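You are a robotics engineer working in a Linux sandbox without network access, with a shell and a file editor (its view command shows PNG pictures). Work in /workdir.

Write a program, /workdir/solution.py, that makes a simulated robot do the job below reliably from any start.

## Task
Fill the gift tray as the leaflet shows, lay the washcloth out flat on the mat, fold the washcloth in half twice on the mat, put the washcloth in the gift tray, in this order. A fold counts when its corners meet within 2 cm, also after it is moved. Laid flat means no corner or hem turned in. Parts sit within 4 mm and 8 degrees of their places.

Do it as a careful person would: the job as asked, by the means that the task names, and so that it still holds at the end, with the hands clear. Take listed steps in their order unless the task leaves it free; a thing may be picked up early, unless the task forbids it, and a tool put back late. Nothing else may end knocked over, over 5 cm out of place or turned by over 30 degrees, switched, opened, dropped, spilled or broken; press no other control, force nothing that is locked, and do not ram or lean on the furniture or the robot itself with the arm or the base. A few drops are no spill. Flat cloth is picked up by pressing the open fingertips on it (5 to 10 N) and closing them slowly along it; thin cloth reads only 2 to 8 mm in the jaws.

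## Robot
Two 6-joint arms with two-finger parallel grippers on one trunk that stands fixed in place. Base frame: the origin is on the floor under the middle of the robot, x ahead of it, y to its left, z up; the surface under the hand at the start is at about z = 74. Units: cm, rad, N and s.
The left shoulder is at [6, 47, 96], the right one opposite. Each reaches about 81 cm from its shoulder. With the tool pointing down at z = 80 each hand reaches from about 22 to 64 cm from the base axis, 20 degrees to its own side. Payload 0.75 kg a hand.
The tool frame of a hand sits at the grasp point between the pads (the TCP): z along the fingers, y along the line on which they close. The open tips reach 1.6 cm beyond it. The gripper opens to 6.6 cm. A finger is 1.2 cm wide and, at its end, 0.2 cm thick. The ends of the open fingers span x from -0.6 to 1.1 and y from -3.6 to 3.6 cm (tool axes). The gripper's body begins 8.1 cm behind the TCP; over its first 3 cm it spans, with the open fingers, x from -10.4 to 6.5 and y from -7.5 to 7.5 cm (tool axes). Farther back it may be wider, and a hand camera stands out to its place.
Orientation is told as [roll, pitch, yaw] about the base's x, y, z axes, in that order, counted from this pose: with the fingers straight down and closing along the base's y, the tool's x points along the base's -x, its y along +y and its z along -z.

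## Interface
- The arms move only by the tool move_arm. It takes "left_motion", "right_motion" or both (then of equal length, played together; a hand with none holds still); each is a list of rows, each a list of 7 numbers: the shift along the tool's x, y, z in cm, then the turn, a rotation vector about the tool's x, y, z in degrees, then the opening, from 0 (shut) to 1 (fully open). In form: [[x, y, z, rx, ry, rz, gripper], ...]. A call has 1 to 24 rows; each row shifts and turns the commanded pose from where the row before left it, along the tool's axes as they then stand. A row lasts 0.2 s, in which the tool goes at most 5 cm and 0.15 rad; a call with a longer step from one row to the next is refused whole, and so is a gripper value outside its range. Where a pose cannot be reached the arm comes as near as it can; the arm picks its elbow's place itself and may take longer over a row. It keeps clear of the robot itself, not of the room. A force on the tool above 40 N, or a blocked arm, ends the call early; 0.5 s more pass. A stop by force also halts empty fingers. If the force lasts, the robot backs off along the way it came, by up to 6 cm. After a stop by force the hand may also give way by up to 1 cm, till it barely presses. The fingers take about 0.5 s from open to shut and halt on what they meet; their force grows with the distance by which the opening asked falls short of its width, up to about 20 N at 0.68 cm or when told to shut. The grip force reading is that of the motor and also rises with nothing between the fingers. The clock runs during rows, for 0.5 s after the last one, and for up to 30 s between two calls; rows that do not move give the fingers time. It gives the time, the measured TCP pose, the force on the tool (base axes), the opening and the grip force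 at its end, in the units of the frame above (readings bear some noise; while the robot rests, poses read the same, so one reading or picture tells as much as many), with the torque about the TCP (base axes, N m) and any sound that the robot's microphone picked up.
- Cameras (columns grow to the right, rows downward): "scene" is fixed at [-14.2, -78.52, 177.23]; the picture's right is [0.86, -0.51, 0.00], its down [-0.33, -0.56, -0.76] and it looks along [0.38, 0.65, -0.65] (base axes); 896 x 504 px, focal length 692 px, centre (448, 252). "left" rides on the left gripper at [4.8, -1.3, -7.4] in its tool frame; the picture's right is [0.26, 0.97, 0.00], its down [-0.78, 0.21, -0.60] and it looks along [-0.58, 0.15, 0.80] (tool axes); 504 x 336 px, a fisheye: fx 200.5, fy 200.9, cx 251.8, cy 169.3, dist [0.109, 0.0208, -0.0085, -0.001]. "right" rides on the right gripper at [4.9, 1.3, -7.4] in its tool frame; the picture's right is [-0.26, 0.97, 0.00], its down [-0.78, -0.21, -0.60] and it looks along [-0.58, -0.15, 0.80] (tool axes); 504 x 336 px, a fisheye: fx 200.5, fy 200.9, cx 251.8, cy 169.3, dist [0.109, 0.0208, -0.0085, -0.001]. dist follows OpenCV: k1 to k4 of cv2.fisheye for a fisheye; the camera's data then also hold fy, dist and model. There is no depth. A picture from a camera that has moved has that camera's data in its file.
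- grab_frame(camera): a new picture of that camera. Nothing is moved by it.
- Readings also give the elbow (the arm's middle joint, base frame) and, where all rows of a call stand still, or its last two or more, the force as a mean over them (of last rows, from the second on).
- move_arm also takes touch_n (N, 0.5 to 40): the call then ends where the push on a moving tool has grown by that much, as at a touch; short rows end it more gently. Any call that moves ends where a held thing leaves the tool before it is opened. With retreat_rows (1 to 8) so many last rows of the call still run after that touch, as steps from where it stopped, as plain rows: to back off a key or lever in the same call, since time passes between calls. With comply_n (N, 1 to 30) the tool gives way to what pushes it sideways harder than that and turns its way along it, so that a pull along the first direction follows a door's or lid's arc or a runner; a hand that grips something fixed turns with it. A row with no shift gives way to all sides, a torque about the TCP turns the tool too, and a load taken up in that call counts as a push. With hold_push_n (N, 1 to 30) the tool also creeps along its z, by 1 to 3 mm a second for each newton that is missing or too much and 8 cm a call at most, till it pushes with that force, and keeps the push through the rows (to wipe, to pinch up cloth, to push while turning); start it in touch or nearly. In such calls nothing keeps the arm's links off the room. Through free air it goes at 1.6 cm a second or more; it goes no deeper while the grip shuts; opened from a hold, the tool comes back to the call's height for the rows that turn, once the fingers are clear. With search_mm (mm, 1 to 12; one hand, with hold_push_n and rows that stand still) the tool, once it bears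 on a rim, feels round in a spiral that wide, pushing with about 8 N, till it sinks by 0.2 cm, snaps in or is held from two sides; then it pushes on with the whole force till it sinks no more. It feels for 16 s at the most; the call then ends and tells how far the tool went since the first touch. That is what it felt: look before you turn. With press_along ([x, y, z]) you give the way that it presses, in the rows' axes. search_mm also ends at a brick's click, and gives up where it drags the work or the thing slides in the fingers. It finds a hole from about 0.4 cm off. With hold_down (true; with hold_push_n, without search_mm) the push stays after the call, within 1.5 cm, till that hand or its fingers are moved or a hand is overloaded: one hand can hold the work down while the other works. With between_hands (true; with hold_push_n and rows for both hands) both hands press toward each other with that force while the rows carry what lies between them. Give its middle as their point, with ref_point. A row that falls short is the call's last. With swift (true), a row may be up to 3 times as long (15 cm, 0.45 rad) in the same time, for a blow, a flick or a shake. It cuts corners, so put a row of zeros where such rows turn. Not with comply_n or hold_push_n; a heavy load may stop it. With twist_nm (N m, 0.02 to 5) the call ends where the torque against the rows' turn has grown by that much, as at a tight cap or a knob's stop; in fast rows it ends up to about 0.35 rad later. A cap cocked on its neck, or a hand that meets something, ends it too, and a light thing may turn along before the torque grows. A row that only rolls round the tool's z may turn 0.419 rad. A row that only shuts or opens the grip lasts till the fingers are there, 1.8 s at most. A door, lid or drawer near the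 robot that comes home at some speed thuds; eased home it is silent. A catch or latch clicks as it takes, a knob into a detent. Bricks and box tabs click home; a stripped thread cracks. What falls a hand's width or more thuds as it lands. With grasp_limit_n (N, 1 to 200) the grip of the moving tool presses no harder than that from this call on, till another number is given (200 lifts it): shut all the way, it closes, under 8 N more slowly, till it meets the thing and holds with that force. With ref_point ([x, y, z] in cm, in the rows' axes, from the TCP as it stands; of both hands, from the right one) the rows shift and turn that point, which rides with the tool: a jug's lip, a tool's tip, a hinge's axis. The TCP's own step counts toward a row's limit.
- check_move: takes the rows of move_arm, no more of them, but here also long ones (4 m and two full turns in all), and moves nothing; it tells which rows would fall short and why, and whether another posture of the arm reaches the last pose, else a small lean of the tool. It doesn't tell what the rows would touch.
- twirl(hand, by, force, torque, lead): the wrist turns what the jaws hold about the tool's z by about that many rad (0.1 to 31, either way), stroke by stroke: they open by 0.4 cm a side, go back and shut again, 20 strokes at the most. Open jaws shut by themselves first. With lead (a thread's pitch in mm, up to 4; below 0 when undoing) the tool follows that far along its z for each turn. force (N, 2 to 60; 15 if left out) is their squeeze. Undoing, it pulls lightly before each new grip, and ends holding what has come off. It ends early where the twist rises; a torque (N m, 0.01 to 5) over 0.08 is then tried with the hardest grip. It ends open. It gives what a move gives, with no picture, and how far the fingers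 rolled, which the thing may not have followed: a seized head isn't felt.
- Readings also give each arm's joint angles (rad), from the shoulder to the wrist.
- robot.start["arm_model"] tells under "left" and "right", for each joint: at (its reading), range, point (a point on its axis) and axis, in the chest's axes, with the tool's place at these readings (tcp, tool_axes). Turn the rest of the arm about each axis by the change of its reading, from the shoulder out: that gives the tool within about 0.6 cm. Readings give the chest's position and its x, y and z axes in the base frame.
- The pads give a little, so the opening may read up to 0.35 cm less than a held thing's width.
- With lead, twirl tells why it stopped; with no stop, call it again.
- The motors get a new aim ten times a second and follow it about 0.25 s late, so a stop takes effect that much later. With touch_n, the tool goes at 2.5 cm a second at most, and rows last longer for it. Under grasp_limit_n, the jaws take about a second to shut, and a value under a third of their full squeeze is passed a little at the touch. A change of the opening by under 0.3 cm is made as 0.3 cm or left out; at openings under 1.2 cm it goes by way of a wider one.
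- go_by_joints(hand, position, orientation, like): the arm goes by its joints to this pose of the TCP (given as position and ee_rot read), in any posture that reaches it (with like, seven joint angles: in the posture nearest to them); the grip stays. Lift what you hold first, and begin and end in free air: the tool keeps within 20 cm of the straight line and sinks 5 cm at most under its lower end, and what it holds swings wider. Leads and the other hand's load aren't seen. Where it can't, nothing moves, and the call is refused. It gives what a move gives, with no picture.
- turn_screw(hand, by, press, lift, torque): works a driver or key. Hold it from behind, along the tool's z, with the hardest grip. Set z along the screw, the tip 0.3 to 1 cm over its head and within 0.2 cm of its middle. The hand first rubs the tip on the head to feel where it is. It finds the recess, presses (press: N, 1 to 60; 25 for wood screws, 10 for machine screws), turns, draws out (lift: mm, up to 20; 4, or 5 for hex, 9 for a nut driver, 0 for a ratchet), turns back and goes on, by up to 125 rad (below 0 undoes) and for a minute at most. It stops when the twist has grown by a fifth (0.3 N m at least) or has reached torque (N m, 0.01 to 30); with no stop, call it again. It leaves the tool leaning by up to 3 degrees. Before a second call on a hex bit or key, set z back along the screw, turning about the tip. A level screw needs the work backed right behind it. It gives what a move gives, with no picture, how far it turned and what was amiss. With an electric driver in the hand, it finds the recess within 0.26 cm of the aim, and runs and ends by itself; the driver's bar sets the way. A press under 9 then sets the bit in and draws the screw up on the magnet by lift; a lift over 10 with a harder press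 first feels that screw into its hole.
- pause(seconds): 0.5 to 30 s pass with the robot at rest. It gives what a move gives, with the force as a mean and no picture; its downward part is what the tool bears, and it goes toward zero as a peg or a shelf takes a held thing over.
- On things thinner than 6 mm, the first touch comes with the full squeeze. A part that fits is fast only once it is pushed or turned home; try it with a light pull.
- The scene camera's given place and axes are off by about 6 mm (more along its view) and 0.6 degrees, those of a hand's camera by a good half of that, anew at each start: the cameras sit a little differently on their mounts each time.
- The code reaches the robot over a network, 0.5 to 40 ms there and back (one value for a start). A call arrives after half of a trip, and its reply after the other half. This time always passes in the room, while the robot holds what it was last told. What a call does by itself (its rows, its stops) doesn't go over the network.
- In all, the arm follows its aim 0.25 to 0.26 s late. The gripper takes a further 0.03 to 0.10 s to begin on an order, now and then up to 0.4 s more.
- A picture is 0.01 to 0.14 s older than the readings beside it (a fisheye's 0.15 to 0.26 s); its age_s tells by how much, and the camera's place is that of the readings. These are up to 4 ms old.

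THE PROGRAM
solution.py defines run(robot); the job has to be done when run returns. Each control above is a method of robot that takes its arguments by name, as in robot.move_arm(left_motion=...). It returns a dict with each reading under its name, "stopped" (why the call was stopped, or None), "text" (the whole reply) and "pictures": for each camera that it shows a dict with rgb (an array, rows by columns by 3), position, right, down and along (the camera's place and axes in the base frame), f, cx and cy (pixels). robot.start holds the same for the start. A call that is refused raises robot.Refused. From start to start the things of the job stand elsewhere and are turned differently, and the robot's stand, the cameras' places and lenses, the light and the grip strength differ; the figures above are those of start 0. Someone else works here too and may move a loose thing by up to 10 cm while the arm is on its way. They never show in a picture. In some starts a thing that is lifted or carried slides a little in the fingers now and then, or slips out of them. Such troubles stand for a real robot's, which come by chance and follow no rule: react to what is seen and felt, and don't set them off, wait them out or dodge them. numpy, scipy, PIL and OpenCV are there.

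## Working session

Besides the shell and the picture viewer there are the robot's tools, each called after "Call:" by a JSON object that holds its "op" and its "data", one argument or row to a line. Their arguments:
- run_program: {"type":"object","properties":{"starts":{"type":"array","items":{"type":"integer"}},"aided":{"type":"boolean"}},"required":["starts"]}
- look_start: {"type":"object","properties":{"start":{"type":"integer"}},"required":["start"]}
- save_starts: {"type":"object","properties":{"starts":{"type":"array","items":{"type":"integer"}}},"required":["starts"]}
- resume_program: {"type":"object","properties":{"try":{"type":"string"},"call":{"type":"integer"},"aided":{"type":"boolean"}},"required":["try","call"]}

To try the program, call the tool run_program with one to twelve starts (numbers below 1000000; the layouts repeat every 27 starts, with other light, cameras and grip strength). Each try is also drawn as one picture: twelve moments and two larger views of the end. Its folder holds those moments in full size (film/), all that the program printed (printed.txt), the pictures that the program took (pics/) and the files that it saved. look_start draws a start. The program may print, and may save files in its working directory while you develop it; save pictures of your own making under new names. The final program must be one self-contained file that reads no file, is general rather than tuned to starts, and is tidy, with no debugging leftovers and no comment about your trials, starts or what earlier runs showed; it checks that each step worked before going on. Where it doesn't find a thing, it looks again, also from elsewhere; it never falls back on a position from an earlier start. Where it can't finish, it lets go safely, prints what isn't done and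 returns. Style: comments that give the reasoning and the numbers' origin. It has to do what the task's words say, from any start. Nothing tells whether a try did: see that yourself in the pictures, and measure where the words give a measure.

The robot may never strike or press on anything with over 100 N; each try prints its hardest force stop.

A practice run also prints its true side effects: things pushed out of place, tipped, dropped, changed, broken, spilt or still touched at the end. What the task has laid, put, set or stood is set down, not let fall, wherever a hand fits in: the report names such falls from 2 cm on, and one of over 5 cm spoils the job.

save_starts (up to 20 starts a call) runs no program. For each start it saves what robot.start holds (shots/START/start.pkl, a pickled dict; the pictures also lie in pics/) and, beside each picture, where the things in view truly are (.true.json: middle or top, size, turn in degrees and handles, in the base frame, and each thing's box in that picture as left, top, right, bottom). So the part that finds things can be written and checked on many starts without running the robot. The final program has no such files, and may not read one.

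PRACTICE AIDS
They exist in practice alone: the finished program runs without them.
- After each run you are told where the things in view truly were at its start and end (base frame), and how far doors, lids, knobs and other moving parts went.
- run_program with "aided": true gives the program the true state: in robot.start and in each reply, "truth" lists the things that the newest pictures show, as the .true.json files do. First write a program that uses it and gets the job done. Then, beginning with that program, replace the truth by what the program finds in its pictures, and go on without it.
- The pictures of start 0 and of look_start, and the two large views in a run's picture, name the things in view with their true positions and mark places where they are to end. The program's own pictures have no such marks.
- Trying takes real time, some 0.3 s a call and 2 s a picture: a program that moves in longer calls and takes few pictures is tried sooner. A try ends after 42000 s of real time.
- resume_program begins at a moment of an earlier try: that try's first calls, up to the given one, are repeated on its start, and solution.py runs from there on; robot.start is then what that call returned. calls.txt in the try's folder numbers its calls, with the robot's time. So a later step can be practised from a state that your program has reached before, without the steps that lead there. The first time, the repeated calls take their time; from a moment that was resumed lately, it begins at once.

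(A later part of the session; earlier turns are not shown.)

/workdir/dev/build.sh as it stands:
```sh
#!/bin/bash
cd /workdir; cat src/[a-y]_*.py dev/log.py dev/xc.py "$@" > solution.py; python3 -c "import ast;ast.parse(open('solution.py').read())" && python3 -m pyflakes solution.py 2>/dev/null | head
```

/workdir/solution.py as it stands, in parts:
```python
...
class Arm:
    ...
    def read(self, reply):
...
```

```bash
cd /workdir; ls; wc -l solution.py src/*.py
```

```text
dev
pics
runs
shots
solution.py
src
start0
  2671 solution.py
   441 src/a_core.py
   338 src/b_view.py
    97 src/c_shapes.py
   184 src/d_things.py
   493 src/e_bench.py
   310 src/f_tray.py
   110 src/g_outline.py
   329 src/h_spread.py
   193 src/i_fold.py
  5166 total
```

```bash
cd /workdir; cat dev/e12.py; cat src/i_fold.py
```

```text
# ---- skewed first fold, one-hand second fold, carries: experiments ----
LIMIT = 470
class TimeUp(Exception): pass
def cloth_truth():
    w = LOG.truth['washcloth']; return apply(G, w['own_corners']), w['lies_open']
def report(tag, **k):
    C, o = cloth_truth(); LOG.note('state', name=tag, C=C, open=o, B=apply(G, LOG.truth['washcloth']['corners']), centre=apply(G, LOG.truth['washcloth']['centre']), **k); return C
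def gaps(C): return np.sort(cdist(C[:, :2], C[:, :2])[np.triu_indices(4, 1)]).round(2)
_see = Spreader.see_cloth
def see_cloth(self):
    if LOG.time > LIMIT and not self.late: raise TimeUp()
    n = LOG.n; o = _see(self); LOG.note('outline', first=n, points=o.points, real=o.real, truth=cloth_truth()); report('seen'); return o
Spreader.see_cloth = see_cloth
Folder.late = False
def stage(self, tag, arm=None, **k):
    arm = arm or self.folding_arm(); report(tag, tip=tips_of(arm.tool), w=arm.width, F=arm.force, lean=round(lean_of(arm.tool)), **k)
Folder.stage = stage
ARCS = [((-21, 8), (-15, 10.5), (-7.9, 9.5), (-4.1, 6), (-2.6, 2.6)), ((-21, 8.5), (-15, 11.8), (-7.5, 10.3), (-3.8, 6.3), (-2.6, 2.6))]
def close_ups(p, diag):
    corner = cloth_truth()[0].mean(0)
    for turn in (-30, 30):
        yaw = bearing(-diag) + turn
        for arm in sorted(p.arms, key=lambda arm: abs(wrap(bearing(-diag) - arm.azimuth(corner)))):
            M = arm.viewing(corner, 17, yaw, 0, 42)
            if M is not None and lean_of(M) < 25 and tips_of(M)[2] > MAT_TOP + 3.2:
                p.rise(p.other(arm)); p.make_way(p.other(arm), pose((0, -arm.side * 30, 0))); p.go({arm: [M]}, openings={arm: FULL_OPEN}); p.look(arm); report('closeup'); break
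def carry(p, way, out, kind):
    arm = p.right; C = cloth_truth()[0]; corner = np.r_[((C @ way).max() * way + (C @ out).max() * out)[:2], MAT_TOP]; diag = unit(way + out)
    if norm((corner - arm.shoulder)[:2]) > 62 and norm((corner - p.left.shoulder)[:2]) < 60: arm = p.left
    p.rise(p.other(arm)); p.rise(arm); p.make_way(p.other(arm), pose((0, -arm.side * 30, 0)))
    st = lambda tag: p.stage(tag, arm, kind=kind)
    if kind == 0:
        point = corner - 2.5 * diag; plan = p.easiest_pinch(arm, point, np.cross(UP, diag), FULL_OPEN)
        if plan is None: return
        M, yaw = plan; length, outward, low = 19.0, diag, 0.3
        def at(point, tilt): return p.carrying(arm, point, yaw)
        p.go({arm: [p.above(arm, M)]}, openings={arm: FULL_OPEN}); p.look(arm); st('cbefore')
        p.go({arm: [raised(M, 3.2)]}, 15); p.go({arm: [raised(M, 2.4)]}, 5); p.go({arm: [p.bearing_down(arm, M, FULL_OPEN, MAT_TOP + 0.15)]}, 4, free=False); st('cpressed')
    else:
        steps = ((6.6, 10), (4.4, 15), (2.4, 24)) if kind == 3 else ((5.6, 12), (3.7, 17), (2.0, 26))
        outward = diag if kind == 3 else out; edge = corner - (0, 4, 7.5, 0)[kind] * way
        point = edge - (steps[0][0] / 2 - (0.0 if kind == 3 else 0.6)) * outward; length, low = (16.5 if kind == 3 else 11.5), 1.5
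        def at(point, tilt): return p.scooping(arm, point, -outward, tilt)
        p.go({arm: [at(point + 12 * UP, 0)]}, openings={arm: steps[0][0]}); p.look(arm); st('cbefore')
        M = at(point, steps[0][1]); p.go({arm: [raised(M, 3.6)]}, 15); p.go({arm: [raised(M, 2.6)]}, 5)
        for W, tilt in steps:
            p.go({arm: [p.bearing_down(arm, at(point, tilt), W, MAT_TOP)]}, 4, openings={arm: W}, free=False); st('cpressed')
    p.grip(arm, 0); st('cshut')
    def path(drag): return [at(point + along * outward + height * UP, tilt) for along, height, tilt in ((-length - drag, length + 4.5, 5), (1 - length - drag / 2, length - 0.5, 10), (-length / 3, length / 2 + 0.5, 20), (-1.0, 2.5 + low / 2, 25), (0, low, 25))]
    p.go({arm: path(-1)[::-1][1:]}, 12); st('chang'); LOG.grab_frame(camera='scene')
    p.go({arm: path(2)}, 10); st('claid')
    p.grip(arm, FULL_OPEN); st('copened'); shift = (kind > 0) * 1.5 * outward
    p.go({arm: [arm.leaning(shifted(arm.tool, shift + z * UP), TIPS) for z in (2.5, 11)]}, 12); st('cdone'); LOG.grab_frame(camera='scene'); p.look(arm)
def unfold(p, out):
    C = cloth_truth()[0]; tip = Tip(0, C[np.argmax(C[:, 2])] - 3.5 * out, out, (90, 90)); p.inside_tip = lambda tip, inset: np.r_[(tip.point - 0.6 * out)[:2], MAT_TOP + 1.2]
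    def take_tip(arm, pinch):
        p.press_and_close({arm: pinch.tool})
        if arm.width < 0.12: raise Lost('unfold missed')
        return tips_of(pinch.tool)
    p.take_tip = take_tip
    try:
        options = [(o.cost, k, arm, o) for k, arm in enumerate(p.arms) for o in p.pinches(arm, tip)[:1]]
        if options: say('UNFOLD'); p.lay_from_one(*min(options)[2:])
    finally: del p.inside_tip, p.take_tip
def cloth_main(p, lay):
    count = ORDER.index(lay) if lay in ORDER else lay
    for turn in itertools.count():
        p.late = False; corners = p.spread(); report('FLAT'); p.late = True; p.arc = lambda: ARCS[(count + turn) % 2]
        try:
            p.fold_once(corners)
            o = p.find_cloth(); corners, stray = o.box(); C = report('fold1', corners=corners, stray=stray, points=o.points, side=p.folding_arm().side, arc=(count + turn) % 2)
            if gaps(C)[1] > 4.5: raise Lost('bad fold 1')
            corner, way, out = p.fold_again(corners); LOG.grab_frame(camera='scene')
            o = p.find_cloth(); report('fold2', points=o.points, d=way, h=-out); close_ups(p, unit(way + out))
            for k in range(3):
                if gaps(cloth_truth()[0])[-1] > 3.6: break
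                carry(p, way, out, (count + 3 * turn + k) % 4)
                if k == 1: close_ups(p, unit(way + out))
            if LOG.time > LIMIT - 80: return
            unfold(p, unit(way + out))
        except Lost as e:
            say('LOST', e); p.put_down()
ORDER = [1, 2, 4, 10, 11, 13, 15, 19, 26]
def main(robot):
    global G
    p = Folder(robot); p.mat, views = calibrate(p); lay = layout()
    LOG.note('cal', mat=p.mat, errors={a.name: a.errors for a in p.arms}, mounts={a.name: a.mounts for a in p.arms})
    G = p.mat @ inv(upright(*LOG.truth['mat']['top'], 0))
    p.take_stock(views); audit(p, 'stock'); p.persist(p.things[TRAY], p.clear_mat)
    p.cloth_at = p.cloth_points.mean(0); p.cloth_points = np.zeros((0, 3))
    try: cloth_main(p, lay)
    except TimeUp: pass
run = logged(main)


# ---------------------------------------------------------------------------
# Folding the cloth and putting it into the tray
# ---------------------------------------------------------------------------

AHEAD = np.array([1.0, 0.0, 0.0])
# The half that comes to lie on top has the shorter way, so the first fold's line lies
# a little nearer to it. The layers of a fold lie 0.6 cm apart, so the second fold leaves
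# the inner one pi * 0.6 = 1.9 cm too long. A slant of the first fold moves half of that
# to the strip's other end, and the four corners then meet within 1.3 cm.
FOLD_SHIFT, FOLD_SKEW = -0.3, 0.36


def middles_of(corners):
    return (corners + np.roll(corners, 1, axis=0)) / 2


class Folder(Spreader):
    """A fold is made by pinching the cloth on the fold's line and lifting it, so that
    both halves hang down equally long, and laying it down trailing."""

    def __init__(self, robot):
        super().__init__(robot)
        self.cloth_at, self.held, self.misses = None, [], 0
        self.chance = np.random.default_rng(0)

    def easiest_pinch(self, arm, point, closing, opening=PINCH):
        """Of the two yaws that close along a direction, the one with the more upright pose."""
        azimuth = arm.azimuth(point)
        yaws = sorted((azimuth + wrap(bearing(closing) + turn - azimuth) for turn in (90, -90)), key=lambda yaw: abs(yaw - azimuth))
        found = [(self.pinch_pose(arm, point, yaw, opening), yaw) for yaw in yaws]
        return min(((M, yaw) for M, yaw in found if M is not None), key=lambda pair: lean_of(pair[0]), default=None)

    def still_there(self, view, corners):
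        """Whether a picture shows the cloth's edges within 0.8 cm of a figure's sides."""
        x, y, z, dx, dy, _ = polyline(corners, 1.0).T
        points, outward = np.c_[x, y, z], 0.8 * np.c_[dy, -dx, 0 * z]
        shown = (view.at(view.clear, points + outward) > 0.99) & (view.at(view.clear, points - outward) > 0.99)
        right = view.at(view.mask("cloth"), points - outward) - view.at(view.mask("cloth"), points + outward) > 0.5
        say("still there", shown.sum(), right[shown].mean() if shown.any() else None)
        return shown.any() and right[shown].mean() > 0.6

    def pinch_on(self, targets, corners, opening=PINCH, depth=PRESS):
        self.go({arm: [self.above(arm, M)] for arm, M in targets.items()}, openings={arm: opening for arm in targets})
        if not self.still_there(self.look(next(iter(targets))), corners):
            raise Lost("the washcloth is no longer where it was")
        return self.press_and_close(targets, depth)

    def side_pinches(self, corners):
        """Poses and yaws for pinching both side hems on the line of the first fold, or None."""
        middles, plan = middles_of(corners), {}
        for arm in self.arms:
            k = np.argmax(arm.side * middles[:, 1])
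            inward = unit(middles[k - 2] - middles[k])
            shift = FOLD_SHIFT + (FOLD_SKEW if arm is self.folding_arm() else -FOLD_SKEW)
            point = np.r_[(middles[k] + 1.5 * inward + shift * AHEAD)[:2], MAT_TOP + CLOTH_LAYER]
            plan[arm] = self.easiest_pinch(arm, point, np.cross(inward, UP))
        return plan if all(plan.values()) else None

    def take_sides(self, corners):
        """Pinches both side hems; returns the middle, span, swing and yaws of the hold."""
        plan = self.side_pinches(corners)
        self.pinch_on({arm: M for arm, (M, _) in plan.items()}, corners)
        if min(arm.width for arm in self.arms) < CLOTH_LAYER:
            raise Lost("a hand missed the washcloth")
        left, right = (tips_of(M) for M, _ in plan.values())
        return (left + right) / 2, norm(left - right), wrap(bearing(left - right) - 90), {arm: yaw for arm, (_, yaw) in plan.items()}

    def slide(self, corners):
        """Slides the flat cloth to its place; it is stiff enough to be pushed."""
        middle, span, swing, yaws = self.take_sides(corners)
        self.cloth_at, self.held = self.cloth_centre(), []
        start = self.abreast(middle + 0.7 * UP, span, swing, yaws)
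        end = self.abreast(self.cloth_at + 0.9 * UP, span, 0, {arm: yaw - swing for arm, yaw in yaws.items()})
        self.go({arm: start[arm] + end[arm] for arm in self.arms}, 5, free=False)
        self.release(self.arms)

    def spread(self):
        """Returns the corners of the cloth, once it lies flat on the mat."""
        best, stalled, slides = 0.0, 0, 0
        for _ in range(30):
            outline = self.find_cloth()
            corners = outline.box()[0]
            flat = self.lies_flat(outline) and self.side_pinches(corners)
            if flat and self.on_mat(corners):
                return corners
            best, stalled = (outline.area, 0) if outline.area > best + 30 else (best, stalled + 1)
            try:
                slides = slides + 1 if flat and slides < 2 else 0
                if slides:
                    self.slide(corners)
                else:
                    self.lay_again(outline, stalled > 3 and best < 780)
                    self.misses = 0
                    if stalled > 3:
                        best, stalled = 0.0, 0
            except Lost as reason:
                say("LOST", reason)
                self.put_down()
        raise Trouble("the washcloth could not be laid out flat")

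    def folding_arm(self):
        """The hand that makes the second fold, from its own side."""
        return self.nearest(self.mat[:3, 3])

    def fold_once(self, corners):
        middle, span, swing, yaws = self.take_sides(corners)
        length = CLOTH_SIDE / 2 - PINCH / 2
        lifts = [self.abreast(middle + height * UP, span, swing, yaws) for height in (3, length + 3)]
        self.go({arm: lifts[0][arm] + lifts[1][arm] for arm in self.arms}, 12, free=False)
        # The strip ends as near to the folding hand as the mat and the robot's plate allow.
        x, y = self.mat[:2, 3]
        end = np.array([max(44, x - 2.5), np.clip(4.5 * self.folding_arm().side, y - 3.2, y + 3.2), MAT_TOP])
        holds = {arm: (arm.side * span / 2 * heading(90), yaws[arm] - swing) for arm in self.arms}
        self.cloth_at = end - 6 * AHEAD
        self.go(self.lay_paths(holds, end, AHEAD, length, 7), 12, free=False)
        self.release(self.arms, AHEAD)

    # ---- the second fold

    def corner_seen(self, arm, near, first, second, z):
        """The corner of the cloth near a point, where its edges face two directions:
        as far out as the layers reach within 5 cm of it."""
        outline = Outline([self.look(arm)], (near[:2] - 9, near[:2] + 9), z)
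        spots = (outline.points[outline.real] - near) @ np.c_[first, second]
        if outline.area > 20 and len(spots) > 20:
            tip = spots[spots.sum(1).argmax()]
            reach = np.percentile(spots[norm(spots - tip) < 5], 90, axis=0)
            if norm(reach) < 5:
                return np.r_[(near + reach[0] * first + reach[1] * second)[:2], MAT_TOP]
        raise Lost("the washcloth is no longer where it was")

    @staticmethod
    def scooping(arm, point, inward, tilt):
        """A pose whose jaws close along a direction, with the fingers tilted that way."""
        yaw = arm.azimuth(point) + wrap(bearing(inward) + 90 - arm.azimuth(point), 180)
        return arm.leaning(arm.hand(point, yaw, tilt, bearing(inward), TIPS), TIPS)

    @staticmethod
    def bearing_down(arm, M, opening, floor):
        """A pose lowered till the lower fingertip presses on a floor with about 10 N. Against
        a table the arm gives 1 cm to 22 N at 45 cm from its shoulder, and to 10 N at 58 cm."""
        lowest = apply(M, [[x, side * opening / 2, TIP] for x in (-0.1, 0.9) for side in (1, -1)])[:, 2].min()
        depth = np.clip(0.45 * (norm((M[:3, 3] - arm.shoulder)[:2]) / 45) ** 3, 0.35, 0.9)
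        return raised(M, floor - depth - lowest)

    def fold_again(self, corners):
        """Takes both layers at one end of the strip, with the outer finger on the mat, and lays
        them on the other end. Returns the open corner and the directions that its edges face."""
        arm, inset, opening, outside, tilt = self.folding_arm(), 5.5, 4.6, 0.7, 11
        other, middles = self.other(arm), middles_of(corners)
        k = np.argmax(arm.side * middles[:, 1])
        way = unit(middles[k - 2] - middles[k])
        out = arm.side * np.cross(way, UP)
        start, goal = (corners[np.argmax(corners @ (out + side * way))] for side in (-1, 1))
        watch = other.viewing(goal, 30, -other.side * 60, 12, 5)
        self.go({arm: [self.scooping(arm, start - 2 * out + 2 * way + 12 * UP, way, 0)], other: [watch]},
                openings={arm: opening, other: FULL_OPEN})
        start = self.corner_seen(arm, start, -way, out, MAT_TOP + 0.6)
        point = start - inset * out + (opening / 2 - outside) * way
        M = self.scooping(arm, point, way, tilt)
        self.stage("before", start=start, d=way, h=-out)
        self.go({arm: [raised(M, 3.0)]}, 15)
        self.go({arm: [raised(M, 2.0)]}, 5)
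        self.go({arm: [self.bearing_down(arm, M, opening, MAT_TOP)]}, 4, free=False)
        self.stage("pressed")
        self.grip(arm, 0)
        self.stage("shut")
        self.go({arm: [self.scooping(arm, point + way + 4.5 * UP, way, tilt)]}, 8)
        self.stage("lifted")
        if arm.width < 1.5 * CLOTH_LAYER:
            raise Lost("the pinch did not take both layers")
        # The pinch has drawn the strip along by about 2 cm.
        goal = self.corner_seen(other, goal - 2 * way, way, out, MAT_TOP + 0.7)
        self.stage("goal", goal=goal)
        self.make_way(other, pose(goal))
        steps = self.arc()
        end = goal - inset * out
        self.go({arm: [self.scooping(arm, end + along * way + height * UP, way, 0) for along, height in steps[:-1]]}, 9)
        self.stage("over")
        self.go({arm: [self.scooping(arm, end + steps[-1][0] * way + steps[-1][1] * UP, way, 0)]}, 5)
        self.stage("down")
        self.cloth_at = goal - 7.5 * (way + out)
        self.release([arm], way, 3.5)
        self.stage("released")
        return goal, way, out

    def arc(self):
        return (-21, 8), (-15, 10.5), (-7.9, 9.5), (-4.1, 6), (-2.6, 2.6)

    def stage(self, *a, **k):
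        pass
```

```bash
cd /workdir; bash dev/build.sh dev/e12.py; python3 -c "import ast;ast.parse(open('solution.py').read())"
```

```text
(no output)
```

Call:
{"op": "run_program", "data": {
  "starts": [244,245,247,253,254,256,258,262,269],
  "aided": true
}}

```text
start 244: the program ran to its end; ended at 509 s after 364 calls; force stops 0; side effects: none; picture: runs/023_start244/film.png
truly, at the start (base frame, cm): gift tray middle [40.0, -38.2, 75.2], turned -88.0 degrees; wooden insert middle [28.0, 31.2, 75.5], turned -89.0 degrees; lavender candle middle [32.7, -43.0, 77.0], turned -88.0 degrees; bath salts bottle middle [40.4, -33.7, 78.1], turned -88.0 degrees; lip balm middle [40.7, -42.7, 77.7], turned -88.0 degrees; honey soap middle [32.4, -34.5, 76.9], turned -80.0 degrees; gift card middle [38.0, 21.9, 78.3], turned -63.0 degrees; washcloth middle [50.0, 19.1, 76.3], its own corners [[49.2, 20.4, 74.3], [41.5, 13.3, 74.4], [58.6, 16.4, 74.6], [59.7, 24.1, 74.3]], 28% lying open; mat top [44.4, -6.0, 74.2], turned -90.0 degrees; gift tray top [36.7, -38.4, 74.5], turned -88.0 degrees; card rest middle [38.0, 21.9, 75.3], turned -63.0 degrees
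truly, at the end (base frame, cm): gift tray middle [42.2, -44.1, 75.2], turned -87.0 degrees; wooden insert middle [28.0, 31.2, 75.5], turned -89.0 degrees; lavender candle middle [34.9, -48.9, 77.0], turned -87.0 degrees; bath salts bottle middle [42.5, -39.6, 78.1], turned -87.0 degrees; lip balm middle [42.9, -48.6, 77.7], turned -87.0 degrees; honey soap middle [34.5, -40.4, 76.9], turned -79.0 degrees; gift card middle [37.9, 21.9, 78.3], turned -63.0 degrees; washcloth middle [34.2, 6.2, 75.9], its own corners [[26.2, 12.8, 74.5], [26.5, 13.1, 75.0], [26.0, 8.5, 75.3], [27.6, 10.2, 75.0]], 25% lying open; mat top [44.4, -6.0, 74.2], turned -90.0 degrees; gift tray top [38.9, -44.2, 74.5], turned -87.0 degrees; card rest middle [38.0, 21.9, 75.3], turned -63.0 degrees
sim 508.6 real 3609 cpu 23

start 245: the program ran to its end; ended at 500 s after 345 calls; force stops 0; side effects: gift cloth is still touched; picture: runs/023_start245/film.png
truly, at the start (base frame, cm): gift tray middle [42.8, -43.3, 75.2], turned 2.0 degrees; wooden insert middle [23.2, 37.5, 75.5], turned 91.0 degrees; lavender candle middle [47.6, -50.6, 77.0], turned 2.0 degrees; bath salts bottle middle [38.3, -42.9, 78.1], turned 2.0 degrees; lip balm middle [47.3, -42.6, 77.7], turned 2.0 degrees; honey soap middle [39.1, -50.9, 76.9], turned 10.0 degrees; gift card middle [38.7, 42.2, 78.3], turned -93.0 degrees; washcloth middle [47.0, 37.1, 76.2], its own corners [[45.1, 38.7, 74.3], [40.2, 27.1, 76.4], [55.8, 33.6, 74.3], [55.8, 42.6, 74.3]], 30% lying open; mat top [39.4, -1.0, 74.2], turned -90.0 degrees; gift tray top [42.9, -46.6, 74.5], turned 2.0 degrees; card rest middle [38.7, 42.2, 75.3], turned -93.0 degrees
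truly, at the end (base frame, cm): gift tray middle [42.8, -43.3, 75.2], turned 2.0 degrees; wooden insert middle [23.2, 37.5, 75.5], turned 91.0 degrees; lavender candle middle [47.6, -50.6, 77.0], turned 2.0 degrees; bath salts bottle middle [38.3, -42.9, 78.1], turned 2.0 degrees; lip balm middle [47.3, -42.6, 77.7], turned 2.0 degrees; honey soap middle [39.1, -50.9, 76.9], turned 10.0 degrees; gift card middle [38.7, 42.2, 78.3], turned -93.0 degrees; washcloth middle [37.5, 3.5, 75.7], its own corners [[31.1, 11.5, 78.3], [31.6, 9.1, 75.4], [31.9, 9.4, 74.4], [32.6, 9.2, 79.4]], 24% lying open; mat top [39.4, -1.0, 74.2], turned -90.0 degrees; gift tray top [42.9, -46.6, 74.5], turned 2.0 degrees; card rest middle [38.7, 42.2, 75.3], turned -93.0 degrees
sim 500.2 real 3618 cpu 24

start 247: the program ran to its end; ended at 564 s after 407 calls; force stops 0; side effects: none; picture: runs/023_start247/film.png
truly, at the start (base frame, cm): gift tray middle [55.7, -30.6, 75.2], turned -150.0 degrees; wooden insert middle [32.7, 44.0, 75.5], turned -84.0 degrees; lavender candle middle [48.0, -26.4, 77.0], turned -150.0 degrees; bath salts bottle middle [59.8, -28.8, 78.1], turned -150.0 degrees; lip balm middle [52.0, -33.3, 77.7], turned -150.0 degrees; honey soap middle [55.4, -22.1, 76.9], turned -142.0 degrees; gift card middle [44.1, 38.4, 78.3], turned -57.0 degrees; washcloth middle [56.5, 37.8, 76.0], its own corners [[54.3, 39.6, 74.3], [48.2, 29.5, 76.9], [63.8, 32.6, 74.3], [67.7, 41.5, 74.3]], 30% lying open; mat top [49.4, 9.0, 74.2], turned -90.0 degrees; gift tray top [54.0, -27.8, 74.5], turned -150.0 degrees; card rest middle [44.1, 38.4, 75.3], turned -57.0 degrees
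truly, at the end (base frame, cm): gift tray middle [46.8, -35.0, 75.2], turned -149.0 degrees; wooden insert middle [32.7, 44.0, 75.5], turned -84.0 degrees; lavender candle middle [39.1, -30.8, 77.0], turned -150.0 degrees; bath salts bottle middle [50.9, -33.1, 78.1], turned -150.0 degrees; lip balm middle [43.2, -37.7, 77.7], turned -149.0 degrees; honey soap middle [46.5, -26.5, 76.9], turned -142.0 degrees; gift card middle [44.0, 38.4, 78.3], turned -57.0 degrees; washcloth middle [37.4, -1.2, 75.6], its own corners [[29.3, -8.2, 75.3], [29.9, -6.6, 76.4], [26.9, 0.5, 74.7], [30.5, -7.7, 74.5]], 31% lying open; mat top [49.4, 9.0, 74.2], turned -90.0 degrees; gift tray top [45.1, -32.2, 74.5], turned -149.0 degrees; card rest middle [44.1, 38.4, 75.3], turned -57.0 degrees
sim 564.4 real 3888 cpu 27

start 253: the program ran to its end; ended at 485 s after 342 calls; force stops 0; side effects: none; picture: runs/023_start253/film.png
truly, at the start (base frame, cm): gift tray middle [44.6, -36.6, 75.3], turned -21.0 degrees; wooden insert middle [25.6, 29.6, 75.5], turned -87.0 degrees; lavender candle middle [46.1, -45.2, 77.1], turned -21.0 degrees; bath salts bottle middle [40.5, -34.5, 78.2], turned -21.0 degrees; lip balm middle [49.0, -37.7, 77.8], turned -21.0 degrees; honey soap middle [38.2, -42.2, 77.0], turned -13.0 degrees; gift card middle [36.0, 33.9, 78.3], turned -78.0 degrees; washcloth middle [48.6, 19.3, 76.2], its own corners [[46.5, 21.1, 74.3], [41.6, 10.4, 74.7], [56.9, 16.6, 74.5], [57.7, 24.5, 74.3]], 30% lying open; mat top [39.4, -6.0, 74.2], turned -90.0 degrees; gift tray top [43.4, -39.6, 74.6], turned -21.0 degrees; card rest middle [36.0, 33.9, 75.3], turned -78.0 degrees; leaflet middle [75.7, -12.5, 87.3], turned -100.0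 degrees
truly, at the end (base frame, cm): gift tray middle [44.1, -47.6, 75.2], turned -20.0 degrees; wooden insert middle [25.6, 29.6, 75.5], turned -87.0 degrees; lavender candle middle [45.7, -56.2, 77.0], turned -20.0 degrees; bath salts bottle middle [40.1, -45.6, 78.1], turned -20.0 degrees; lip balm middle [48.5, -48.7, 77.7], turned -20.0 degrees; honey soap middle [37.8, -53.2, 76.9], turned -12.0 degrees; gift card middle [36.0, 33.9, 78.3], turned -78.0 degrees; washcloth middle [36.5, 2.6, 76.0], its own corners [[30.1, 8.0, 74.7], [29.0, 9.3, 76.6], [29.8, 10.8, 75.4], [30.7, 8.7, 74.6]], 24% lying open; mat top [39.4, -6.0, 74.2], turned -90.0 degrees; gift tray top [43.0, -50.7, 74.5], turned -20.0 degrees; card rest middle [36.0, 33.9, 75.3], turned -78.0 degrees
sim 484.8 real 3449 cpu 21

start 254: the program ran to its end; ended at 518 s after 353 calls; force stops 0; side effects: none; picture: runs/023_start254/film.png
truly, at the start (base frame, cm): gift tray middle [34.9, -35.0, 75.4], turned 18.0 degrees; wooden insert middle [22.9, 22.8, 75.5], turned -92.0 degrees; lavender candle middle [41.4, -40.8, 77.1], turned 18.0 degrees; bath salts bottle middle [30.4, -35.9, 78.2], turned 18.0 degrees; lip balm middle [39.0, -33.2, 77.9], turned 18.0 degrees; honey soap middle [33.4, -43.4, 77.0], turned 26.0 degrees; gift card middle [35.7, 22.1, 78.3], turned -104.0 degrees; washcloth middle [47.4, 22.3, 76.1], its own corners [[46.1, 23.3, 74.2], [41.8, 12.7, 75.0], [56.7, 21.6, 74.3], [55.1, 30.5, 74.4]], 29% lying open; mat top [39.4, -11.0, 74.2], turned -90.0 degrees; gift tray top [35.9, -38.1, 74.6], turned 18.0 degrees; card rest middle [35.7, 22.1, 75.3], turned -104.0 degrees
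truly, at the end (base frame, cm): gift tray middle [46.2, -52.5, 75.2], turned 18.0 degrees; wooden insert middle [22.9, 22.8, 75.5], turned -92.0 degrees; lavender candle middle [52.8, -58.2, 77.0], turned 18.0 degrees; bath salts bottle middle [41.8, -53.4, 78.1], turned 18.0 degrees; lip balm middle [50.4, -50.6, 77.7], turned 18.0 degrees; honey soap middle [44.7, -60.8, 76.9], turned 26.0 degrees; gift card middle [35.7, 22.1, 78.3], turned -104.0 degrees; washcloth middle [36.2, 2.8, 76.1], its own corners [[29.9, 7.6, 74.7], [30.0, 8.3, 76.0], [28.8, 9.9, 75.9], [28.4, 8.8, 77.6]], 24% lying open; mat top [39.4, -11.0, 74.2], turned -90.0 degrees; gift tray top [47.2, -55.6, 74.5], turned 18.0 degrees; card rest middle [35.7, 22.1, 75.3], turned -104.0 degrees
sim 517.9 real 3448 cpu 23

start 256: the program ran to its end; ended at 474 s after 327 calls; force stops 0; side effects: none; picture: runs/023_start256/film.png
truly, at the start (base frame, cm): gift tray middle [52.0, -37.7, 75.2], turned -20.0 degrees; wooden insert middle [29.9, 41.4, 75.5], turned -86.0 degrees; lavender candle middle [53.7, -46.2, 77.0], turned -20.0 degrees; bath salts bottle middle [48.0, -35.7, 78.1], turned -20.0 degrees; lip balm middle [56.4, -38.7, 77.7], turned -20.0 degrees; honey soap middle [45.7, -43.4, 76.9], turned -12.0 degrees; gift card middle [46.0, 45.6, 78.3], turned -118.0 degrees; washcloth middle [50.8, 29.9, 76.1], its own corners [[48.9, 31.4, 74.3], [45.4, 20.2, 75.5], [60.4, 26.0, 74.3], [57.8, 38.4, 74.3]], 31% lying open; mat top [44.4, 4.0, 74.2], turned -90.0 degrees
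truly, at the end (base frame, cm): gift tray middle [47.3, -37.5, 75.2], turned -20.0 degrees; wooden insert middle [29.9, 41.4, 75.5], turned -86.0 degrees; lavender candle middle [48.9, -46.1, 77.0], turned -20.0 degrees; bath salts bottle middle [43.2, -35.5, 78.1], turned -20.0 degrees; lip balm middle [51.6, -38.6, 77.7], turned -20.0 degrees; honey soap middle [40.9, -43.2, 76.9], turned -12.0 degrees; gift card middle [46.0, 45.6, 78.3], turned -118.0 degrees; washcloth middle [38.1, -2.1, 75.5], its own corners [[32.2, -9.8, 76.3], [31.4, -10.6, 75.9], [31.5, -8.2, 75.0], [30.4, -7.1, 74.5]], 27% lying open; mat top [44.4, 4.0, 74.2], turned -90.0 degrees; card rest middle [46.0, 45.6, 75.3], turned -118.0 degrees
sim 474.3 real 2967 cpu 25

start 258: the program ran to its end; ended at 499 s after 347 calls; force stops 0; side effects: none; picture: runs/023_start258/film.png
truly, at the start (base frame, cm): gift tray middle [43.8, -26.4, 75.3], turned -67.0 degrees; wooden insert middle [24.6, 35.1, 75.5], turned -90.0 degrees; lavender candle middle [38.6, -33.5, 77.1], turned -67.0 degrees; bath salts bottle middle [42.5, -22.1, 78.3], turned -67.0 degrees; lip balm middle [46.0, -30.4, 77.8], turned -67.0 degrees; honey soap middle [35.3, -25.6, 77.0], turned -59.0 degrees; gift card middle [36.5, 37.4, 78.3], turned -85.0 degrees; washcloth middle [54.7, 29.5, 76.5], its own corners [[53.8, 30.9, 74.2], [45.3, 21.9, 74.9], [62.8, 29.2, 75.4], [64.8, 32.8, 74.3]], 27% lying open; mat top [39.4, -1.0, 74.2], turned -90.0 degrees; gift tray top [40.7, -27.7, 74.6], turned -67.0 degrees; card rest middle [36.5, 37.4, 75.3], turned -85.0 degrees
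truly, at the end (base frame, cm): gift tray middle [43.5, -42.2, 75.2], turned -68.0 degrees; wooden insert middle [24.6, 35.1, 75.5], turned -90.0 degrees; lavender candle middle [38.2, -49.2, 77.0], turned -68.0 degrees; bath salts bottle middle [42.2, -37.9, 78.1], turned -68.0 degrees; lip balm middle [45.6, -46.2, 77.7], turned -68.0 degrees; honey soap middle [35.0, -41.3, 76.9], turned -60.0 degrees; gift card middle [36.5, 37.4, 78.3], turned -85.0 degrees; washcloth middle [46.0, 0.8, 75.0], its own corners [[40.9, -15.2, 74.5], [47.2, 0.2, 76.1], [45.1, -0.6, 75.0], [27.3, 5.3, 74.9]], 64% lying open; mat top [39.4, -1.0, 74.2], turned -90.0 degrees; gift tray top [40.4, -43.4, 74.5], turned -68.0 degrees; leaflet middle [75.9, -5.5, 87.3], turned -92.0 degrees; card rest middle [36.5, 37.4, 75.3], turned -85.0 degrees; ribbon reel middle [83.9, 42.0, 76.0], turned 180.0 degrees
sim 499.3 real 3652 cpu 23

start 262: the program ran to its end; ended at 527 s after 370 calls; force stops 0; side effects: none; picture: runs/023_start262/film.png
truly, at the start (base frame, cm): gift tray middle [37.4, -45.6, 75.3], turned -169.0 degrees; wooden insert middle [24.8, 13.3, 75.5], turned -88.0 degrees; lavender candle middle [31.6, -39.1, 77.2], turned -169.0 degrees; bath salts bottle middle [42.0, -45.3, 78.2], turned -169.0 degrees; lip balm middle [33.1, -47.0, 77.8], turned -169.0 degrees; honey soap middle [39.9, -37.5, 77.1], turned -161.0 degrees; gift card middle [39.2, 16.3, 78.3], turned -101.0 degrees; washcloth middle [44.8, 11.4, 76.3], its own corners [[42.4, 13.2, 74.3], [37.4, 2.7, 75.3], [46.2, 3.3, 78.0], [53.8, 16.9, 74.3]], 31% lying open; mat top [39.4, -21.0, 74.2], turned -90.0 degrees; gift tray top [36.8, -42.4, 74.7], turned -169.0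 degrees; card rest middle [39.2, 16.3, 75.3], turned -101.0 degrees; leaflet middle [68.7, -35.4, 87.3], turned -94.0 degrees
truly, at the end (base frame, cm): gift tray middle [41.8, -57.7, 75.2], turned -169.0 degrees; wooden insert middle [24.8, 13.3, 75.5], turned -88.0 degrees; lavender candle middle [35.9, -51.2, 77.0], turned -169.0 degrees; bath salts bottle middle [46.3, -57.3, 78.1], turned -169.0 degrees; lip balm middle [37.5, -59.0, 77.7], turned -169.0 degrees; honey soap middle [44.3, -49.5, 76.9], turned -162.0 degrees; gift card middle [39.2, 16.3, 78.3], turned -101.0 degrees; washcloth middle [35.7, -12.2, 75.4], its own corners [[30.2, -4.4, 74.6], [27.7, -7.1, 74.5], [30.0, -4.1, 75.9], [29.0, -4.3, 75.8]], 27% lying open; mat top [39.4, -21.0, 74.2], turned -90.0 degrees; gift tray top [41.2, -54.5, 74.5], turned -169.0 degrees; card rest middle [39.2, 16.3, 75.3], turned -101.0 degrees
sim 527.0 real 3602 cpu 26

start 269: the program ran to its end; ended at 484 s after 334 calls; force stops 0; side effects: none; picture: runs/023_start269/film.png
truly, at the start (base frame, cm): gift tray middle [44.0, -46.5, 75.2], turned 120.0 degrees; wooden insert middle [26.9, 27.2, 75.5], turned -89.0 degrees; lavender candle middle [48.1, -38.8, 77.0], turned 120.0 degrees; bath salts bottle middle [45.8, -50.6, 78.1], turned 120.0 degrees; lip balm middle [41.2, -42.9, 77.7], turned 120.0 degrees; honey soap middle [52.4, -46.2, 76.9], turned 128.0 degrees; gift card middle [45.1, 34.6, 78.3], turned -105.0 degrees; washcloth middle [52.1, 27.3, 76.1], its own corners [[49.6, 28.8, 74.3], [47.1, 16.4, 75.5], [61.2, 22.1, 74.3], [59.4, 34.9, 74.3]], 32% lying open; mat top [44.4, -6.0, 74.2], turned -90.0 degrees; gift tray top [46.8, -44.8, 74.5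], turned 120.0 degrees
truly, at the end (base frame, cm): gift tray middle [47.1, -53.0, 75.2], turned 121.0 degrees; wooden insert middle [26.9, 27.2, 75.5], turned -89.0 degrees; lavender candle middle [51.2, -45.3, 77.0], turned 121.0 degrees; bath salts bottle middle [49.0, -57.2, 78.1], turned 121.0 degrees; lip balm middle [44.4, -49.4, 77.7], turned 121.0 degrees; honey soap middle [55.6, -52.6, 76.9], turned 129.0 degrees; gift card middle [45.2, 34.5, 78.3], turned -105.0 degrees; washcloth middle [36.6, 5.6, 75.8], its own corners [[29.0, 9.5, 74.6], [28.3, 9.4, 74.9], [27.7, 11.7, 74.5], [28.7, 10.2, 76.7]], 25% lying open; mat top [44.4, -6.0, 74.2], turned -90.0 degrees; gift tray top [49.9, -51.3, 74.5], turned 121.0 degrees; card rest middle [45.1, 34.6, 75.3], turned -105.0 degrees
sim 483.9 real 3284 cpu 23
```

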